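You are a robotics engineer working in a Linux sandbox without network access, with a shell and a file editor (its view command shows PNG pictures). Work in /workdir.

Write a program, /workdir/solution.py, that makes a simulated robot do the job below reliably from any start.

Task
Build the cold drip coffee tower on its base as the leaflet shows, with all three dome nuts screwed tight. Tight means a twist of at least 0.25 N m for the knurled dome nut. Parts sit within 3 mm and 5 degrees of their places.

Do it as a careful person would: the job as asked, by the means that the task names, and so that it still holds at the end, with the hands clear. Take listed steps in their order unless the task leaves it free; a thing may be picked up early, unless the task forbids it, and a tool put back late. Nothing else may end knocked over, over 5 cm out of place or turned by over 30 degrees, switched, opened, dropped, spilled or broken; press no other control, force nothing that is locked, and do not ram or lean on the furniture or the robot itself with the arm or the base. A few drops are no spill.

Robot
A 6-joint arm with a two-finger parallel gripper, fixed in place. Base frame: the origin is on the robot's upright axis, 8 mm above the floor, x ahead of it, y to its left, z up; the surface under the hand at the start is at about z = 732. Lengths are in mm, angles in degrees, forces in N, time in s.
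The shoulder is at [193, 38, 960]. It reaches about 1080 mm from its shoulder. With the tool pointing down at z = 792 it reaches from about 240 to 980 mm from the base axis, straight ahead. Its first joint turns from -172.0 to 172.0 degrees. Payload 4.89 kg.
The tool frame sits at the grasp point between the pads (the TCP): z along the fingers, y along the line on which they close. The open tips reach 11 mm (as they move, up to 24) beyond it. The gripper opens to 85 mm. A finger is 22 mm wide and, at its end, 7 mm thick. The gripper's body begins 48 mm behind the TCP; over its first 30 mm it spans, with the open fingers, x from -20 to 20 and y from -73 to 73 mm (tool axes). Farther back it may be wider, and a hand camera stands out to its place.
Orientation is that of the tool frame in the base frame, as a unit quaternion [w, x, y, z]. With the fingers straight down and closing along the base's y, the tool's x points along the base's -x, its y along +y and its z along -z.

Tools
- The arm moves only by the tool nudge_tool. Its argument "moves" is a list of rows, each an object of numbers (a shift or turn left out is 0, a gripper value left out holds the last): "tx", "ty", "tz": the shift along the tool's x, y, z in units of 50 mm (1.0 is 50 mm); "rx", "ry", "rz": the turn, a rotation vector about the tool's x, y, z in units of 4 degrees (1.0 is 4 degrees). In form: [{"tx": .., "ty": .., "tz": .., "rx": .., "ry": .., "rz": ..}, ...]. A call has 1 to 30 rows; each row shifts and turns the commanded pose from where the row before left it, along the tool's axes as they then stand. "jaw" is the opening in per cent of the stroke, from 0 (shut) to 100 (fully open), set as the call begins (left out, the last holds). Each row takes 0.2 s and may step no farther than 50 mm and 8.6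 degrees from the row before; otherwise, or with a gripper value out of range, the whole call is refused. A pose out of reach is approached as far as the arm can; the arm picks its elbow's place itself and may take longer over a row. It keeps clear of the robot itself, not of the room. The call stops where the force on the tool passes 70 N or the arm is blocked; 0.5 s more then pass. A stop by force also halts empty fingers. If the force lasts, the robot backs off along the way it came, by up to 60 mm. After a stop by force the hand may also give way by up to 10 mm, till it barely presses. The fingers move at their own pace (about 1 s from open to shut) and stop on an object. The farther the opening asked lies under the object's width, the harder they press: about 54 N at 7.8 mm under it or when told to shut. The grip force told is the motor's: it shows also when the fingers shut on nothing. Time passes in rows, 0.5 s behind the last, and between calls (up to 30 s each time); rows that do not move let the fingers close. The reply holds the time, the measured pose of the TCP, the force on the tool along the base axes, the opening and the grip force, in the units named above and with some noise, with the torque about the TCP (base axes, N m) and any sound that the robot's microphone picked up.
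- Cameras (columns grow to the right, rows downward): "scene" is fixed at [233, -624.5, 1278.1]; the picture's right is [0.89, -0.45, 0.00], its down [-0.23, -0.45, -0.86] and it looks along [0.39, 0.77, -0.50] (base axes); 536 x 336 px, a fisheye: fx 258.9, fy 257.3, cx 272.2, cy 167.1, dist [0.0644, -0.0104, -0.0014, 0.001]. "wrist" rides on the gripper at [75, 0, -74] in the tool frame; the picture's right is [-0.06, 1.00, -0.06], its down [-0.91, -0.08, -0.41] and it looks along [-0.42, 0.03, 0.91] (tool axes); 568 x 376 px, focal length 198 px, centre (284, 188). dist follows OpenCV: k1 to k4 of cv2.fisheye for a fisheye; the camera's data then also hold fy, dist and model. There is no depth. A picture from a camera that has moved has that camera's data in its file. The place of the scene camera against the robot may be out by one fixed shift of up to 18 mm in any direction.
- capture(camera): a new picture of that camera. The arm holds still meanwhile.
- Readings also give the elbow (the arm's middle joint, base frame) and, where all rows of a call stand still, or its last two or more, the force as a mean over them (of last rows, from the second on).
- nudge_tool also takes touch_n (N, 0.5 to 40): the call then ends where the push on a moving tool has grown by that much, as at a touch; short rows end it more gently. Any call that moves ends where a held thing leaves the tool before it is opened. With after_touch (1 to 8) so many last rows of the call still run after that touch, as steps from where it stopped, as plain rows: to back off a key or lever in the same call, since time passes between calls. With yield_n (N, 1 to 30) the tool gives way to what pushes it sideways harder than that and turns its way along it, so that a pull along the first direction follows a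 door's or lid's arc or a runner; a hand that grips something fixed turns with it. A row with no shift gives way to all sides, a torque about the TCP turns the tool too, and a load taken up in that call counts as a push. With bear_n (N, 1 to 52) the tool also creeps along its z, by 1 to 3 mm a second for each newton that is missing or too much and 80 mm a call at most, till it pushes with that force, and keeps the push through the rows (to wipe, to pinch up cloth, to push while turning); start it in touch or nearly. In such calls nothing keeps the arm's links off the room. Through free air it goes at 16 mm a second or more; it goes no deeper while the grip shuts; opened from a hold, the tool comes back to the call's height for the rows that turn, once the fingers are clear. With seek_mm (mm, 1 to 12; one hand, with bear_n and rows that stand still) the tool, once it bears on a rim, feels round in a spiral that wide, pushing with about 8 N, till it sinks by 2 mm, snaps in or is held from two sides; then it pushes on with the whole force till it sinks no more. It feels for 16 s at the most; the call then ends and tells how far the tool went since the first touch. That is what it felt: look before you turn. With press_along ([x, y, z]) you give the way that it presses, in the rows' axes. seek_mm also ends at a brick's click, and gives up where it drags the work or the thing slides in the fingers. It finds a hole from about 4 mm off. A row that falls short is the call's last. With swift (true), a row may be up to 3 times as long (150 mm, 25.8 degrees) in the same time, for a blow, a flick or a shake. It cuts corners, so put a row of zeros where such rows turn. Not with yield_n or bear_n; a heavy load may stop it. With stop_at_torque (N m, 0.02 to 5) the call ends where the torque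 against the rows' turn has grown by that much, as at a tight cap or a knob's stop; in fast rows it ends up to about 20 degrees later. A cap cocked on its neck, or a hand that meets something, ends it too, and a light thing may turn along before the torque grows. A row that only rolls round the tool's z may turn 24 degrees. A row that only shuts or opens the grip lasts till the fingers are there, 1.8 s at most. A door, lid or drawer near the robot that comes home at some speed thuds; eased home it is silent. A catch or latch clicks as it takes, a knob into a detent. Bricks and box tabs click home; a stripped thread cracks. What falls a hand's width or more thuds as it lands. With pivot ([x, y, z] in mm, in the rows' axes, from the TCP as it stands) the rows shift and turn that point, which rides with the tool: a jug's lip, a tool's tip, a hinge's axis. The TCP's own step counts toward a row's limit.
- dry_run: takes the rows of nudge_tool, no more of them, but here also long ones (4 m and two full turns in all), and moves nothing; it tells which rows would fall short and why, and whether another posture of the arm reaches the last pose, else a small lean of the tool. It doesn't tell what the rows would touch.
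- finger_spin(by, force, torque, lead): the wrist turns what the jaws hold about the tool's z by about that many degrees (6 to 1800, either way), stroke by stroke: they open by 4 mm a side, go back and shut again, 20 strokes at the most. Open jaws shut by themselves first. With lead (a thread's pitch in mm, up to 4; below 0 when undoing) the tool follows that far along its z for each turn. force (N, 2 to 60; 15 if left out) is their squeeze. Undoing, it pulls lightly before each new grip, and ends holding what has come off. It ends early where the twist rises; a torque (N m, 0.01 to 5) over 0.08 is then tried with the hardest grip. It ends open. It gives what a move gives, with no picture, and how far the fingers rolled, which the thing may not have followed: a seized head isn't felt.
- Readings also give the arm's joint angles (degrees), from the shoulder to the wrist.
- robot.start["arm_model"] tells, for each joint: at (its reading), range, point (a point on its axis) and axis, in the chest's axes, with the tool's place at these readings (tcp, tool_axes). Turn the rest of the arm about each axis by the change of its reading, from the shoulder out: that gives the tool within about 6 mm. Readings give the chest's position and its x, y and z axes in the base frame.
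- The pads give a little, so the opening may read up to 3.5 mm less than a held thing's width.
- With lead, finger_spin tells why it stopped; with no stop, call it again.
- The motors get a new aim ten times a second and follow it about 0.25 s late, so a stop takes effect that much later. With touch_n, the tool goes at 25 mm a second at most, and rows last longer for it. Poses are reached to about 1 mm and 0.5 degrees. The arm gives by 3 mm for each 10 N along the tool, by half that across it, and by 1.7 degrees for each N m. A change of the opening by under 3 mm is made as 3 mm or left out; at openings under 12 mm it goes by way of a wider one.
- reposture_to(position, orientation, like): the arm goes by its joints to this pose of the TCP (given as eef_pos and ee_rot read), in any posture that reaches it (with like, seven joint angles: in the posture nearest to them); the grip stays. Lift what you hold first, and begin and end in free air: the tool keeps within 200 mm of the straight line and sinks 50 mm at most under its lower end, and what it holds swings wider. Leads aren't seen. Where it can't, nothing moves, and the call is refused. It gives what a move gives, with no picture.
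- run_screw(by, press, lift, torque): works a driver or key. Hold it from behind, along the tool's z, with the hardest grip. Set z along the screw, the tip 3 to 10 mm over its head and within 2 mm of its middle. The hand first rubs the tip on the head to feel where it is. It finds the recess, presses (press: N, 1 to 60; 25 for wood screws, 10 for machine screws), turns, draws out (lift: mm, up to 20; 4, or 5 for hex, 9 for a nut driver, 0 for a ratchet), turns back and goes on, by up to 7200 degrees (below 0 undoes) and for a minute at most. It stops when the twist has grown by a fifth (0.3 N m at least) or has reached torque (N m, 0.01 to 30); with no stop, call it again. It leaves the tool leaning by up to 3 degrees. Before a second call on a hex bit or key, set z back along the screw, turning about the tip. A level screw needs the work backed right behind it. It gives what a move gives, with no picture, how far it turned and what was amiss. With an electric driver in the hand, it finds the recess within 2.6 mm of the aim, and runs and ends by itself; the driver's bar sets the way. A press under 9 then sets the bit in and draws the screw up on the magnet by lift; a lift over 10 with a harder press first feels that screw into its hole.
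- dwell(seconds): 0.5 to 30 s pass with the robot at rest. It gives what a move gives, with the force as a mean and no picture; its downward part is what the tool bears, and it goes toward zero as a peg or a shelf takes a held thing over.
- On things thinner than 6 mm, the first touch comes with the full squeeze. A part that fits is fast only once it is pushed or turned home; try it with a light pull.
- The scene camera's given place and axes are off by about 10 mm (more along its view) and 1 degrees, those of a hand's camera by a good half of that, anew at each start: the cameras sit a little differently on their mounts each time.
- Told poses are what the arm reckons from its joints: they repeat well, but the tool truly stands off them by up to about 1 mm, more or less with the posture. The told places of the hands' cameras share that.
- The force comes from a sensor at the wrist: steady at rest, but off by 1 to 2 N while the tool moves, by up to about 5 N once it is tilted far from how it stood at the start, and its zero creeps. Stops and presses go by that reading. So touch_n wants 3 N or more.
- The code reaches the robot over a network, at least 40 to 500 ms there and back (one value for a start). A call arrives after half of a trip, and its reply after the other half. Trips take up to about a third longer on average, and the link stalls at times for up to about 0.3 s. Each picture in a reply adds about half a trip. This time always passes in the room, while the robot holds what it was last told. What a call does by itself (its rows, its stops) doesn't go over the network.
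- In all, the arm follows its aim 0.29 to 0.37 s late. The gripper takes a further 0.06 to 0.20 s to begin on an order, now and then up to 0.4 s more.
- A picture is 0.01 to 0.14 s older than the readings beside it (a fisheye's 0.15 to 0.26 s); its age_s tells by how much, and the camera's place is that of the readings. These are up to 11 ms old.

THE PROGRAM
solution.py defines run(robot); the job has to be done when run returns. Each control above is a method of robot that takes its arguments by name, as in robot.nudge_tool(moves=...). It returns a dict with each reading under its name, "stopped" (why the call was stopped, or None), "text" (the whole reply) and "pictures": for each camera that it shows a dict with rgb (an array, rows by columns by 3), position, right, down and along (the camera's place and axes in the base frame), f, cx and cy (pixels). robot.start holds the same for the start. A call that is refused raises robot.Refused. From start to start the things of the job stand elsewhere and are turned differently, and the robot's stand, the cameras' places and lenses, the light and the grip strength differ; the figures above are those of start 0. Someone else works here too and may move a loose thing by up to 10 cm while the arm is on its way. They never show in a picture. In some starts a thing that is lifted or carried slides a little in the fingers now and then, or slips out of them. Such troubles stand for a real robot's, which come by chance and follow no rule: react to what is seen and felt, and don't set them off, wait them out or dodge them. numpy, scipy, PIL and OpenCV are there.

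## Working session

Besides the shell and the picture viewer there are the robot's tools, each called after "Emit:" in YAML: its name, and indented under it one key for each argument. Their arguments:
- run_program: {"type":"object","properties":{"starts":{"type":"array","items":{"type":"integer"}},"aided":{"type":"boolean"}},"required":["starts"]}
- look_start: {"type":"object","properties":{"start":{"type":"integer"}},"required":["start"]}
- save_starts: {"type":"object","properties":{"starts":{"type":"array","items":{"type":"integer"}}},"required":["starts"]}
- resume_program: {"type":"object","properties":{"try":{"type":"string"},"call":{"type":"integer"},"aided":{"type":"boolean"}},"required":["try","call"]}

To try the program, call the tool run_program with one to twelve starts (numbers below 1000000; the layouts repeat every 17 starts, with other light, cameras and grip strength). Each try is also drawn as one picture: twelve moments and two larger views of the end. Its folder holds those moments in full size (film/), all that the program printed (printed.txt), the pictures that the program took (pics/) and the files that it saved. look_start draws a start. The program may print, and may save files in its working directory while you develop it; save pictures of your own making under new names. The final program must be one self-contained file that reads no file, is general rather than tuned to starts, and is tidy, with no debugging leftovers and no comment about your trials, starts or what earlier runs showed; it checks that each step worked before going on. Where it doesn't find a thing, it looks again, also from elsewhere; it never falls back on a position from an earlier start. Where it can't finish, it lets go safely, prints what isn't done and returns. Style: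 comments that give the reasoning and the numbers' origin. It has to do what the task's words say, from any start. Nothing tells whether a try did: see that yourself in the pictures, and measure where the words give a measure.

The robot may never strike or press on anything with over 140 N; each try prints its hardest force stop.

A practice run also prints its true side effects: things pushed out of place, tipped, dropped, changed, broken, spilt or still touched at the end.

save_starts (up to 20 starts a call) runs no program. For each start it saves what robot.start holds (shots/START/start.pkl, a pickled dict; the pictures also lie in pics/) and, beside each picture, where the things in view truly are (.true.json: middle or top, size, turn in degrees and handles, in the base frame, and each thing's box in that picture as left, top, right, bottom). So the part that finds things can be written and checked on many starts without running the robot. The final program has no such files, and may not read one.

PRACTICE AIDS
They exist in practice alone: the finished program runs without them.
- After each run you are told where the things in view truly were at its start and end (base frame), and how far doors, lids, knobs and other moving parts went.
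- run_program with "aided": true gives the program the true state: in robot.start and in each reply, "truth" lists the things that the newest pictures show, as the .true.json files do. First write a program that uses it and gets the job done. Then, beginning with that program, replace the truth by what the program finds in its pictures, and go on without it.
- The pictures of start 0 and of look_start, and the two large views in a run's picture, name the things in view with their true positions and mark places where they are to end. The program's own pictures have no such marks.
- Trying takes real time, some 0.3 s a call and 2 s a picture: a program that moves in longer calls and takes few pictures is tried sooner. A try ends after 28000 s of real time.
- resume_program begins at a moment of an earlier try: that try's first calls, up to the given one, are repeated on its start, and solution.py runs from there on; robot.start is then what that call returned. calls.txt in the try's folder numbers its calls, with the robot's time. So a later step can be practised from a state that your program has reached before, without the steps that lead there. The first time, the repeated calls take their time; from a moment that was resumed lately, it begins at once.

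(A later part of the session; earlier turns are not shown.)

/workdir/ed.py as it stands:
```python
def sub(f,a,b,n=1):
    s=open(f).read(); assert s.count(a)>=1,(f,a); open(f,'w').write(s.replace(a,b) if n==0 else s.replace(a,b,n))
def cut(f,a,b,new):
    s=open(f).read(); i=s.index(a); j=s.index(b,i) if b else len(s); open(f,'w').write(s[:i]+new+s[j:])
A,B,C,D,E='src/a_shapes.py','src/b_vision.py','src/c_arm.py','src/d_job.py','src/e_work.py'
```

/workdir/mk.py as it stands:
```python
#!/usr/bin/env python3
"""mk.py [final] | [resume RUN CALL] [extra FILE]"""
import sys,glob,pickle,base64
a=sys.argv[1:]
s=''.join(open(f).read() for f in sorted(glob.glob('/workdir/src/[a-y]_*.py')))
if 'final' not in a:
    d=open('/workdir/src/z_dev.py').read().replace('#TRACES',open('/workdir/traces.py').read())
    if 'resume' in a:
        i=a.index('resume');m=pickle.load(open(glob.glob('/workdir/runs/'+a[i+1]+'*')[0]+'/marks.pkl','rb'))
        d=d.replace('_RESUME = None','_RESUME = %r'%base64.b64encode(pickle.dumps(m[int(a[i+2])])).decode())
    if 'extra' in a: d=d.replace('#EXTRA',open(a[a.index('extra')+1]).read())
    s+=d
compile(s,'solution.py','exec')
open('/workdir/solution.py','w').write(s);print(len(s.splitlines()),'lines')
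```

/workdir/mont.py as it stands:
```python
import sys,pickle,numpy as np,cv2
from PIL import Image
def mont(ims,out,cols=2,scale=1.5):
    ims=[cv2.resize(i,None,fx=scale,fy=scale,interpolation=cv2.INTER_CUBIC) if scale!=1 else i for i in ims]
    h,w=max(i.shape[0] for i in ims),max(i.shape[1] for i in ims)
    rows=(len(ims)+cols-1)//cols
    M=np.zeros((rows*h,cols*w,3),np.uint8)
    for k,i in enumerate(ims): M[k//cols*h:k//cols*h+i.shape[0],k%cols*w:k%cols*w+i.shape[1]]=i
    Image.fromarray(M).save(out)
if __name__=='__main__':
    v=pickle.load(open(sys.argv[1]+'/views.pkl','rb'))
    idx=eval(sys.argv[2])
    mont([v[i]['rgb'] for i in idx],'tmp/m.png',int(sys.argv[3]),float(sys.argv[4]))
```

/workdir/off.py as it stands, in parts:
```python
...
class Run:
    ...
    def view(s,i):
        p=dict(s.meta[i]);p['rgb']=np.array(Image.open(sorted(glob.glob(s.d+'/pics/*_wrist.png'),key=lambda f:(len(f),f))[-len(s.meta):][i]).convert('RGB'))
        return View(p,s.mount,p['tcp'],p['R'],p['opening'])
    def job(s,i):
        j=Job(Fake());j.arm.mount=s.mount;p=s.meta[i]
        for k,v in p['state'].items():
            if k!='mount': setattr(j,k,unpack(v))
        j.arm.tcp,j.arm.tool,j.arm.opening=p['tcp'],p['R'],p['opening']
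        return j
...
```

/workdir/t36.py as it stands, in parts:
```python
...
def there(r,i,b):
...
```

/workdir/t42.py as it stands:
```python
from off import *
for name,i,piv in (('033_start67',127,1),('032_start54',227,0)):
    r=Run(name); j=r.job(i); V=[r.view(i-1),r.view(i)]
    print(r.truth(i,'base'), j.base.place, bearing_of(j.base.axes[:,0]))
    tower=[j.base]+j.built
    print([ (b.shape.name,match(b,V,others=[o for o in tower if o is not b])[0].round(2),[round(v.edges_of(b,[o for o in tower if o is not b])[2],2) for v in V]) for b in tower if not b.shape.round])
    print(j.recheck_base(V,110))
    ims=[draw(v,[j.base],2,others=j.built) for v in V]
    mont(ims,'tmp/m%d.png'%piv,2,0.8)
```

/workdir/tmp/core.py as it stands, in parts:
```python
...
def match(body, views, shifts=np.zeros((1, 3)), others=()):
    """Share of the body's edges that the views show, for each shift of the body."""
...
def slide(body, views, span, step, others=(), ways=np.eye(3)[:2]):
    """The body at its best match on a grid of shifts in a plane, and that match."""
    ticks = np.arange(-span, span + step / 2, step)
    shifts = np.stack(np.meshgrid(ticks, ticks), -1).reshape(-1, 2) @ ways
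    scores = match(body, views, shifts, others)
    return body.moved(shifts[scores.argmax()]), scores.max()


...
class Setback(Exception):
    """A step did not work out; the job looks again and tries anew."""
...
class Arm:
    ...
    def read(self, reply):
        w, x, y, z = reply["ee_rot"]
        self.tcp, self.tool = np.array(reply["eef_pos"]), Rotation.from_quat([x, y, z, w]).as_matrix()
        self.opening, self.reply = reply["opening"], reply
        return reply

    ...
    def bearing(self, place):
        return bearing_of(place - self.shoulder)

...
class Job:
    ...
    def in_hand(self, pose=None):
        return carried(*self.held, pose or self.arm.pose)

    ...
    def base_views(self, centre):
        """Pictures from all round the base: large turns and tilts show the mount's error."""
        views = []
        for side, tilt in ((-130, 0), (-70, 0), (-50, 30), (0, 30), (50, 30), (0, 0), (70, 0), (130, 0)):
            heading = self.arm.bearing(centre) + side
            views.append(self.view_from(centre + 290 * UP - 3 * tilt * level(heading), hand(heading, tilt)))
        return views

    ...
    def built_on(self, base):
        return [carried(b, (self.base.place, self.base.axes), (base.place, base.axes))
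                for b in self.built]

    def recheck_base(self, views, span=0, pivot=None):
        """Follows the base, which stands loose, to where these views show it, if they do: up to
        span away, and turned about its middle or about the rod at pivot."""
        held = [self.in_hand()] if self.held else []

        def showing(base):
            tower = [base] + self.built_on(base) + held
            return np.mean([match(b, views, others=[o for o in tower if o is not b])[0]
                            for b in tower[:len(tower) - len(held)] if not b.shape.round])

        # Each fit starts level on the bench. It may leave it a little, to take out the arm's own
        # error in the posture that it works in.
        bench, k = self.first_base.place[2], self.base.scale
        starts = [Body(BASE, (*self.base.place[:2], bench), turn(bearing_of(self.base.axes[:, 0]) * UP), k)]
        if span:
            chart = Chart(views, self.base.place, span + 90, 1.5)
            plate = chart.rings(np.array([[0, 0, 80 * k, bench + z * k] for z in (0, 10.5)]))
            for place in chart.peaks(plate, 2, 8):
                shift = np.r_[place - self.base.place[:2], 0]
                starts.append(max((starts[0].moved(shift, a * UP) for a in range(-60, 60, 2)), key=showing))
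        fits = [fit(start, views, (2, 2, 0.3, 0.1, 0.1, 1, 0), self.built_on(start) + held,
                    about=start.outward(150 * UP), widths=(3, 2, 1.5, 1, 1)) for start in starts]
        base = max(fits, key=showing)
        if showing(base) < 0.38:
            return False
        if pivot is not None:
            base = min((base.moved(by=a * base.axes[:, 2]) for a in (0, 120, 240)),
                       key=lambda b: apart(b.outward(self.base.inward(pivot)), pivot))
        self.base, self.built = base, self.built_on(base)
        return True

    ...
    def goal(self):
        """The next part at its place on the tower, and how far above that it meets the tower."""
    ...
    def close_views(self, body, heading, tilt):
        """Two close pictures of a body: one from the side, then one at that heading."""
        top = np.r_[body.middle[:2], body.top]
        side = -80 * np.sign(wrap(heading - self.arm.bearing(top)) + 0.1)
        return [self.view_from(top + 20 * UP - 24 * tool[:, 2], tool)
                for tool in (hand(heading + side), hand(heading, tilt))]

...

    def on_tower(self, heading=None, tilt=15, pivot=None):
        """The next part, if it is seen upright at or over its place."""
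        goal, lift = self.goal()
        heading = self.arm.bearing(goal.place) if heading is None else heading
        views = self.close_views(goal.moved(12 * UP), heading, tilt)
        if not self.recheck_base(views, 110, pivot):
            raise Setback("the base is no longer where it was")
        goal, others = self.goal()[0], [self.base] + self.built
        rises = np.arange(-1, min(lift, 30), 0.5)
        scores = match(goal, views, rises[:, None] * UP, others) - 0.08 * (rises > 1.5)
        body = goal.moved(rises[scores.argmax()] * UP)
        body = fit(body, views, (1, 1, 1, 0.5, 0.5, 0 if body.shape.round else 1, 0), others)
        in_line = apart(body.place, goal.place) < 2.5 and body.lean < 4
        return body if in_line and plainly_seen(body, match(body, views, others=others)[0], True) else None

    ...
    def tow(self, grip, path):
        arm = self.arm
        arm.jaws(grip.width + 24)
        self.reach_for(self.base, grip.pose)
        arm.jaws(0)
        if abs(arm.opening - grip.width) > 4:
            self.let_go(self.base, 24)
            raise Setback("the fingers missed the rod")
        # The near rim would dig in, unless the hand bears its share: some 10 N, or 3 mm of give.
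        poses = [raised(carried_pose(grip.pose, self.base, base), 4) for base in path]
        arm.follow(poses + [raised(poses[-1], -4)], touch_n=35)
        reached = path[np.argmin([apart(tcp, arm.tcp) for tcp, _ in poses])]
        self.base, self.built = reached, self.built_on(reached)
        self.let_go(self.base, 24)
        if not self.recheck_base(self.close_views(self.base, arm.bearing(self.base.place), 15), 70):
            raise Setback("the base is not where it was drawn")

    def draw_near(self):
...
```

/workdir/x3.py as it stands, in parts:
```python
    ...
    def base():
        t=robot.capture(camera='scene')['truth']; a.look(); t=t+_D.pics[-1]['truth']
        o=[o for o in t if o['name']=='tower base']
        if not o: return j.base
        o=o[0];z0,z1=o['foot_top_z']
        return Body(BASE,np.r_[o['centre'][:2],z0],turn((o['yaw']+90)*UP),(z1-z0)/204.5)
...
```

View /workdir/tmp/m1.png

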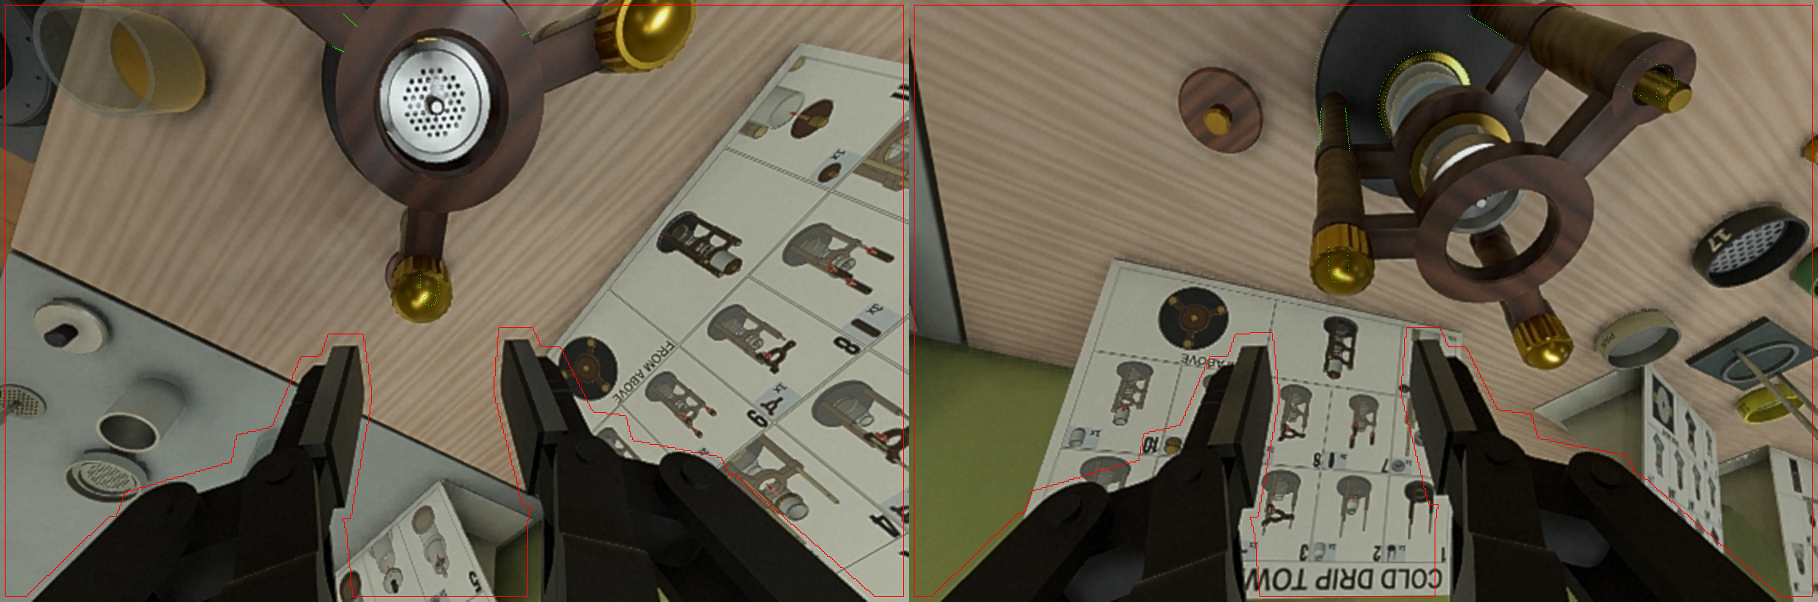

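```bash
cd /workdir && cat > t43.py <<'E'
from off import *
import re
from multiprocessing import Pool
def one(d):
    try: r=Run(d[5:]); L=open(d+'/log.txt').read().split('\n')
    except: return []
    out=[]
    for l in L:
        m=re.match(r'\[c(\d+) p(\d+) .*?\] recheck_base',l)
        if not m: continue
        i=int(m[2]); j=r.job(i)
        if len(j.built)<9 or i+1>=len(r.meta): continue
        if j.arm.tcp[2]>j.base.place[2]+285 and not j.held and len(j.built)<12: continue
        j2=r.job(i+1); built=j2.built[:len(j.built)]
        V=[r.view(i)] if j.held else [r.view(i-1),r.view(i)]
        held=[j.in_hand()] if j.held else []
        tower=[j2.base]+built
        s=[match(b,V,others=[o for o in tower+held if o is not b])[0] for b in tower if not b.shape.round]
        s2=[slide(b,V,1,0.5,[o for o in tower+held if o is not b])[1] for b in tower if not b.shape.round]
        out.append((round(np.mean(s),2),np.round(s,2),np.round(s2,2),len(j.built),bool(held),d[5:],i))
    return out
with Pool(4) as p: R=sum(p.map(one,sorted(glob.glob('runs/03[123]*'))),[])
R.sort(key=lambda r:r[0])
for r in R[:25]: print(*r)
print(len(R),np.percentile([r[0] for r in R],[1,5,25,50]))
E
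python3 t43.py
```

```text
0.06 [0.06 0.06 0.05] [0.09 0.07 0.06] 10 False 033_start63 151
0.1 [0.09 0.14 0.07] [0.09 0.18 0.08] 9 False 033_start63 138
0.13 [0.09 0.15 0.14] [0.11 0.18 0.15] 9 False 031_start49 133
0.13 [0.15 0.16 0.1 ] [0.16 0.17 0.13] 9 False 031_start49 135
0.13 [0.13 0.13 0.15] [0.14 0.15 0.16] 9 False 031_start49 139
0.13 [0.11 0.14 0.14] [0.13 0.16 0.15] 9 False 031_start49 166
0.19 [0.24 0.14 0.18] [0.25 0.18 0.18] 9 False 032_start49 130
0.2 [0.23 0.22 0.15] [0.27 0.23 0.19] 9 False 031_start49 137
0.2 [0.23 0.19 0.18] [0.25 0.21 0.19] 9 False 031_start49 160
0.2 [0.22 0.21 0.16] [0.27 0.23 0.2 ] 9 False 031_start49 162
0.29 [0.42 0.2  0.26] [0.49 0.26 0.38] 10 False 033_start67 127
0.3 [0.4  0.27 0.23] [0.45 0.27 0.31] 9 False 031_start49 164
0.36 [0.47 0.28 0.33] [0.5  0.3  0.35] 12 False 032_start54 227
0.38 [0.5  0.31 0.34] [0.5  0.33 0.34] 12 False 032_start54 244
0.38 [0.46 0.31 0.37] [0.46 0.32 0.39] 12 False 032_start59 143
0.4 [0.6  0.31 0.28] [0.6  0.33 0.3 ] 12 False 031_start44 161
0.4 [0.57 0.28 0.33] [0.57 0.34 0.33] 12 False 032_start54 246
0.4 [0.49 0.37 0.34] [0.51 0.37 0.36] 12 False 033_start72 145
0.42 [0.48 0.42 0.37] [0.48 0.42 0.52] 9 False 032_start56 135
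0.42 [0.55 0.39 0.32] [0.55 0.39 0.38] 12 False 032_start56 166
0.42 [0.61 0.39 0.27] [0.61 0.39 0.31] 12 False 032_start57 169
0.42 [0.51 0.37 0.38] [0.51 0.39 0.39] 12 False 033_start58 193
0.43 [0.54 0.3  0.46] [0.56 0.31 0.46] 13 False 031_start44 180
0.43 [0.46 0.35 0.47] [0.46 0.42 0.68] 9 True 031_start45 108
0.43 [0.53 0.37 0.39] [0.53 0.37 0.39] 12 False 031_start48 218
617 [0.19 0.43 0.5  0.54]
```

```bash
cd /workdir && python3 - <<'E'
from ed import *
sub(D,'''        held = [self.in_hand()] if self.held else []

        def showing(base):
            tower = [base] + self.built_on(base) + held
            return np.mean([match(b, views, others=[o for o in tower if o is not b])[0]
                            for b in tower[:len(tower) - len(held)] if not b.shape.round])
''','''        newest = [self.in_hand() if self.held else self.goal()[0]]  # it may hide some of the tower

        def showing(base):
            tower = [base] + self.built_on(base)
            return np.mean([match(b, views, others=[o for o in tower + newest if o is not b])[0]
                            for b in tower if not b.shape.round])
''')
sub(D,'self.built_on(start) + held,','self.built_on(start) + newest,')
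sub(E,'''    def on_tower(self, heading=None''','''    def follow_base(self, views, pivot=None):
        """Finds the base again in close views, or from farther off if the tower hides it there."""
        if not (self.recheck_base(views, 110, pivot)
                or self.recheck_base(self.base_views(self.base.place), 110, pivot)):
            raise Setback("the base is no longer where it was")

    def on_tower(self, heading=None''')
sub(E,'''        if not self.recheck_base(views, 110, pivot):
            raise Setback("the base is no longer where it was")
        goal, others''','''        self.follow_base(views, pivot)
        goal, others''')
sub(E,'''        if not self.recheck_base(self.close_views(self.base, arm.bearing(self.base.place), 15), 70):
            raise Setback("the base is not where it was drawn")
''','''        self.follow_base(self.close_views(self.base, arm.bearing(self.base.place), 15))
''')
E
sed -i 's/held=\[j.in_hand()\] if j.held else \[\]/held=[j.in_hand() if j.held else j.goal()[0]]/' t43.py; python3 t43.py | tail -17; python3 t42.py
```

```text
0.2 [0.22 0.21 0.16] [0.26 0.23 0.19] 9 True 031_start49 162
0.3 [0.41 0.27 0.22] [0.45 0.27 0.3 ] 9 True 031_start49 164
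0.32 [0.5  0.2  0.28] [0.58 0.26 0.41] 10 True 033_start67 127
0.42 [0.62 0.33 0.33] [0.62 0.35 0.36] 12 True 031_start44 161
0.42 [0.51 0.29 0.45] [0.55 0.33 0.47] 12 True 032_start54 227
0.43 [0.54 0.3  0.46] [0.56 0.31 0.46] 13 True 031_start44 180
0.43 [0.46 0.35 0.47] [0.46 0.42 0.68] 9 True 031_start45 108
0.43 [0.53 0.34 0.43] [0.54 0.36 0.44] 12 True 032_start54 244
0.43 [0.5  0.42 0.38] [0.5  0.42 0.55] 9 True 032_start56 135
0.43 [0.56 0.33 0.39] [0.59 0.36 0.42] 12 True 033_start72 143
0.44 [0.47 0.31 0.55] [0.47 0.37 0.58] 9 True 031_start48 157
0.44 [0.6  0.31 0.42] [0.6  0.36 0.42] 12 True 032_start54 246
0.44 [0.5  0.32 0.5 ] [0.5  0.34 0.52] 12 True 032_start59 140
0.45 [0.64 0.37 0.34] [0.65 0.37 0.34] 13 True 031_start44 189
0.45 [0.57 0.35 0.43] [0.62 0.37 0.53] 13 True 031_start49 216
0.45 [0.57 0.33 0.44] [0.59 0.35 0.45] 13 True 032_start54 252
617 [0.19 0.45 0.51 0.55]
[{'name': 'tower base', 'centre': [865.0, -123.0, 835.0], 'size': [161.0, 161.0, 205.0], 'yaw': -72.0, 'tilt': 0, 'foot_top_z': [733.0, 938.0]}] [ 862.96 -124.39  732.56] 142.14543833144972
[('base', np.float64(0.42), [np.float64(0.11), np.float64(0.34)]), ('shelf', np.float64(0.2), [np.float64(0.23), np.float64(0.47)]), ('shelf', np.float64(0.26), [np.float64(0.74), np.float64(0.89)])]
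True
[{'name': 'tower base', 'centre': [819.0, -353.0, 837.0], 'size': [158.0, 158.0, 200.0], 'yaw': -149.0, 'tilt': 0, 'foot_top_z': [737.0, 938.0]}] [ 819.6  -351.87  738.11] 60.376444851253105
[('base', np.float64(0.47), [np.float64(0.3), np.float64(0.22)]), ('shelf', np.float64(0.28), [np.float64(0.45), np.float64(0.42)]), ('shelf', np.float64(0.33), [np.float64(0.72), np.float64(0.69)])]
True
```

```bash
cd /workdir && python3 - <<'E'
from ed import *
sub(D,"        if showing(base) < 0.38:\n","        if showing(base) < 0.36:  # a true fit gives 0.42 or more, one that is 3 mm off 0.3\n")
E
cat t30.py | head -30; python3 t30.py 029 031 032 033 | cut -c1-260
```

```text
import re,glob,collections,sys,numpy as np
S=collections.defaultdict(list)
for f in glob.glob('runs/%s*/log.txt'%sys.argv[1]):
    L=open(f).read().split('\n')
    for i,l in enumerate(L):
        m=re.search(r'seen\? ([^@]*)@.* lean(\S+) .*m(\d\.\d+)',l)
        if m and float(m[2])<45:
            k='tower' if 'on_tower' in L[i+1] else 'one' if 'touch_n' in L[i-1] else 'two'
            S[m[1],k].append(int(float(m[3])*100))
for k,v in sorted(S.items()): v.sort();print(k,len(v),v[:9],'median',v[len(v)//2])
('ceramic filter', 'one') 10 [78, 79, 81, 82, 82, 83, 84, 86, 87] median 83
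('ceramic filter', 'two') 10 [80, 82, 82, 83, 85, 86, 87, 87, 87] median 86
('coffee cylinder', 'one') 10 [57, 59, 64, 65, 66, 67, 69, 72, 73] median 67
('coffee cylinder', 'tower') 10 [60, 64, 65, 73, 76, 76, 77, 77, 77] median 76
('coffee cylinder', 'two') 10 [56, 57, 61, 66, 67, 68, 69, 71, 73] median 68
('dome nut', 'one') 34 [0, 0, 0, 0, 0, 53, 54, 54, 55] median 64
('dome nut', 'tower') 58 [53, 53, 54, 55, 56, 56, 57, 57, 57] median 65
('dome nut', 'two') 41 [6, 61, 65, 65, 66, 68, 70, 72, 72] median 79
('drip spreader', 'one') 10 [53, 72, 73, 76, 78, 79, 80, 82, 83] median 79
('drip spreader', 'tower') 10 [59, 62, 65, 68, 68, 69, 73, 73, 73] median 69
('drip spreader', 'two') 10 [57, 67, 70, 71, 71, 76, 77, 79, 80] median 76
('flask', 'one') 10 [37, 42, 42, 44, 45, 48, 48, 50, 53] median 48
('flask', 'tower') 10 [53, 55, 56, 57, 59, 60, 61, 62, 63] median 60
('flask', 'two') 13 [23, 24, 37, 38, 39, 40, 43, 48, 49] median 43
('lid', 'one') 10 [61, 62, 64, 65, 66, 67, 70, 72, 73] median 67
('lid', 'tower') 10 [33, 62, 68, 68, 69, 77, 78, 79, 79] median 77
('lid', 'two') 11 [76, 78, 80, 80, 81, 82, 83, 84, 85] median 82
('pillar', 'one') 30 [79, 81, 82, 83, 83, 84, 84, 84, 84] median 87
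('pillar', 'tower') 30 [48, 55, 55, 55, 56, 59, 62, 62, 62] median 71
('pillar', 'two') 30 [84, 87, 89, 90, 90, 90, 90, 91, 91] median 92
('shelf', 'one') 21 [61, 64, 68, 70, 70, 70, 71, 71, 71] median 73
('shelf', 'tower') 21 [14, 52, 53, 54, 54, 56, 56, 57, 60] median 61
('shelf', 'two') 26 [7, 15, 66, 66, 68, 69, 69, 69, 71] median 74
('water vessel', 'one') 9 [50, 51, 52, 54, 55, 56, 57, 60, 61] median 55
('water vessel', 'tower') 9 [47, 50, 52, 55, 55, 56, 56, 56, 60] median 55
('water vessel', 'two') 11 [7, 50, 51, 52, 52, 59, 61, 62, 63] median 59
```

```bash
cd /workdir && python3 t30.py '03[123]' | cut -c1-260; grep -h "seen?.*m0\.[0-4]" runs/03[123]*/log.txt | wc -l;  grep -A1 "seen?" runs/03[123]*/log.txt | grep -B1 "on_tower  *=> None" | cut -c1-200 | grep seen
```

```text
('ceramic filter', 'one') 36 [67, 96, 101, 101, 110, 111, 112, 112, 112] median 117
('ceramic filter', 'tower') 4 [25, 31, 31, 32] median 31
('ceramic filter', 'two') 41 [20, 21, 24, 44, 48, 75, 76, 79, 79] median 84
('coffee cylinder', 'one') 35 [80, 81, 84, 85, 87, 87, 88, 90, 91] median 97
('coffee cylinder', 'tower') 35 [21, 65, 66, 67, 67, 69, 70, 70, 70] median 74
('coffee cylinder', 'two') 40 [8, 8, 52, 56, 59, 62, 62, 65, 65] median 69
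('dome nut', 'one') 105 [7, 67, 71, 73, 73, 73, 74, 75, 75] median 93
('dome nut', 'tower') 201 [10, 11, 11, 12, 14, 25, 52, 52, 52] median 67
('dome nut', 'two') 118 [8, 12, 53, 54, 57, 61, 61, 63, 65] median 77
('drip spreader', 'one') 33 [79, 91, 95, 98, 99, 100, 100, 102, 102] median 109
('drip spreader', 'tower') 33 [62, 62, 63, 63, 63, 64, 64, 65, 66] median 68
('drip spreader', 'two') 33 [57, 64, 65, 67, 68, 69, 69, 71, 71] median 77
('flask', 'one') 34 [46, 48, 52, 53, 55, 56, 60, 61, 61] median 67
('flask', 'tower') 34 [51, 52, 53, 54, 55, 56, 56, 56, 56] median 61
('flask', 'two') 39 [6, 7, 30, 34, 35, 38, 39, 42, 42] median 48
('lid', 'one') 33 [83, 84, 84, 86, 87, 88, 88, 88, 89] median 94
('lid', 'tower') 33 [23, 69, 69, 69, 70, 70, 70, 71, 73] median 75
('lid', 'two') 38 [3, 8, 71, 75, 77, 78, 78, 78, 78] median 84
('pillar', 'one') 97 [99, 100, 103, 107, 108, 108, 108, 108, 109] median 124
('pillar', 'tower') 97 [16, 47, 52, 53, 54, 54, 55, 55, 56] median 71
('pillar', 'two') 106 [11, 82, 82, 83, 86, 86, 86, 88, 88] median 92
('shelf', 'one') 70 [79, 84, 86, 88, 88, 92, 92, 93, 93] median 102
('shelf', 'tower') 69 [13, 14, 16, 51, 51, 51, 53, 54, 55] median 63
('shelf', 'two') 80 [6, 10, 25, 64, 64, 64, 65, 66, 67] median 74
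('water vessel', 'one') 36 [60, 63, 65, 66, 68, 69, 70, 71, 73] median 82
('water vessel', 'tower') 33 [13, 45, 48, 49, 50, 50, 51, 52, 52] median 54
('water vessel', 'two') 44 [7, 8, 42, 49, 51, 52, 52, 54, 55] median 61
65
runs/031_start48/log.txt:[c266 p108 t553] seen? pillar@[ 908.28 -174.09  850.64] lean0.2 err[114.3  96.9 115.6] tilt0 m0.16
runs/031_start48/log.txt:[c509 p185 t1050] seen? dome nut@[847.24 -80.74 921.4 ] lean0.0 err[-61.8  94.3   0.4] tilt0 m0.11
runs/031_start50/log.txt:[c150 p63 t319] seen? coffee cylinder@[ 960.67 -194.34  813.28] lean0.3 err[107.7 170.7  90.3] tilt81 m0.21
runs/031_start50/log.txt:[c473 p183 t965] seen? shelf@[ 964.56 -195.24  911.34] lean0.1 yaw115.65 err[ 1.   0.2 72.3] tilt0 m0.14
runs/031_start52/log.txt:[c379 p138 t832] seen? ceramic filter@[ 660.31 -238.26  848.64] lean0.1 err[-15.7   6.7   8.6] tilt37 m0.25
runs/031_start53/log.txt:[c350 p125 t682] seen? dome nut@[ 901.01 -168.44  938.86] lean0.0 err[124.  135.6 196.9] tilt0 m0.14
runs/032_start52/log.txt:[c622 p200 t1464] seen? dome nut@[764.65 -92.3  924.7 ] lean0.0 err[-108.3  -19.3   -0.3] tilt0 m0.25
runs/032_start54/log.txt:[c581 p178 t1116] seen? dome nut@[ 755.4  -354.38  923.02] lean0.0 err[-94.6 -58.4  -1. ] tilt0 m0.10
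runs/032_start54/log.txt:[c643 p204 t1251] seen? dome nut@[ 755.41 -354.31  922.96] lean0.0 err[-94.6 -58.3  -1. ] tilt0 m0.12
runs/032_start60/log.txt:[c585 p179 t1262] seen? water vessel@[803.86 -31.41 933.83] lean0.3 err[121.9 198.6 189.8] tilt0 m0.13
runs/033_start58/log.txt:[c302 p114 t652] seen? shelf@[813.69 -69.6  909.69] lean0.1 yaw99.06 err[ 0.8 -1.2 66.7] tilt0 m0.16
runs/033_start58/log.txt:[c454 p160 t1010] seen? dome nut@[803.75  -8.08 919.14] lean0.0 err[-67.3  81.9  -1.9] tilt0 m0.11
runs/033_start63/log.txt:[c126 p53 t265] seen? shelf@[ 919.46 -112.2   837.64] lean0.2 yaw79.83 err[-135.6 -158.4   99.6] tilt0 m0.13
runs/033_start71/log.txt:[c625 p188 t1544] seen? lid@[ 795.98 -352.82  978.54] lean0.0 err[156.   -4.8 241.5] tilt0 m0.23
```

```bash
cd /workdir && ./mk.py && python3 -c "import off"; python3 chk.py tmp/core.py
```

```text
1946 lines
undefined self in top
unused globals {'run'}
unused members set()
```

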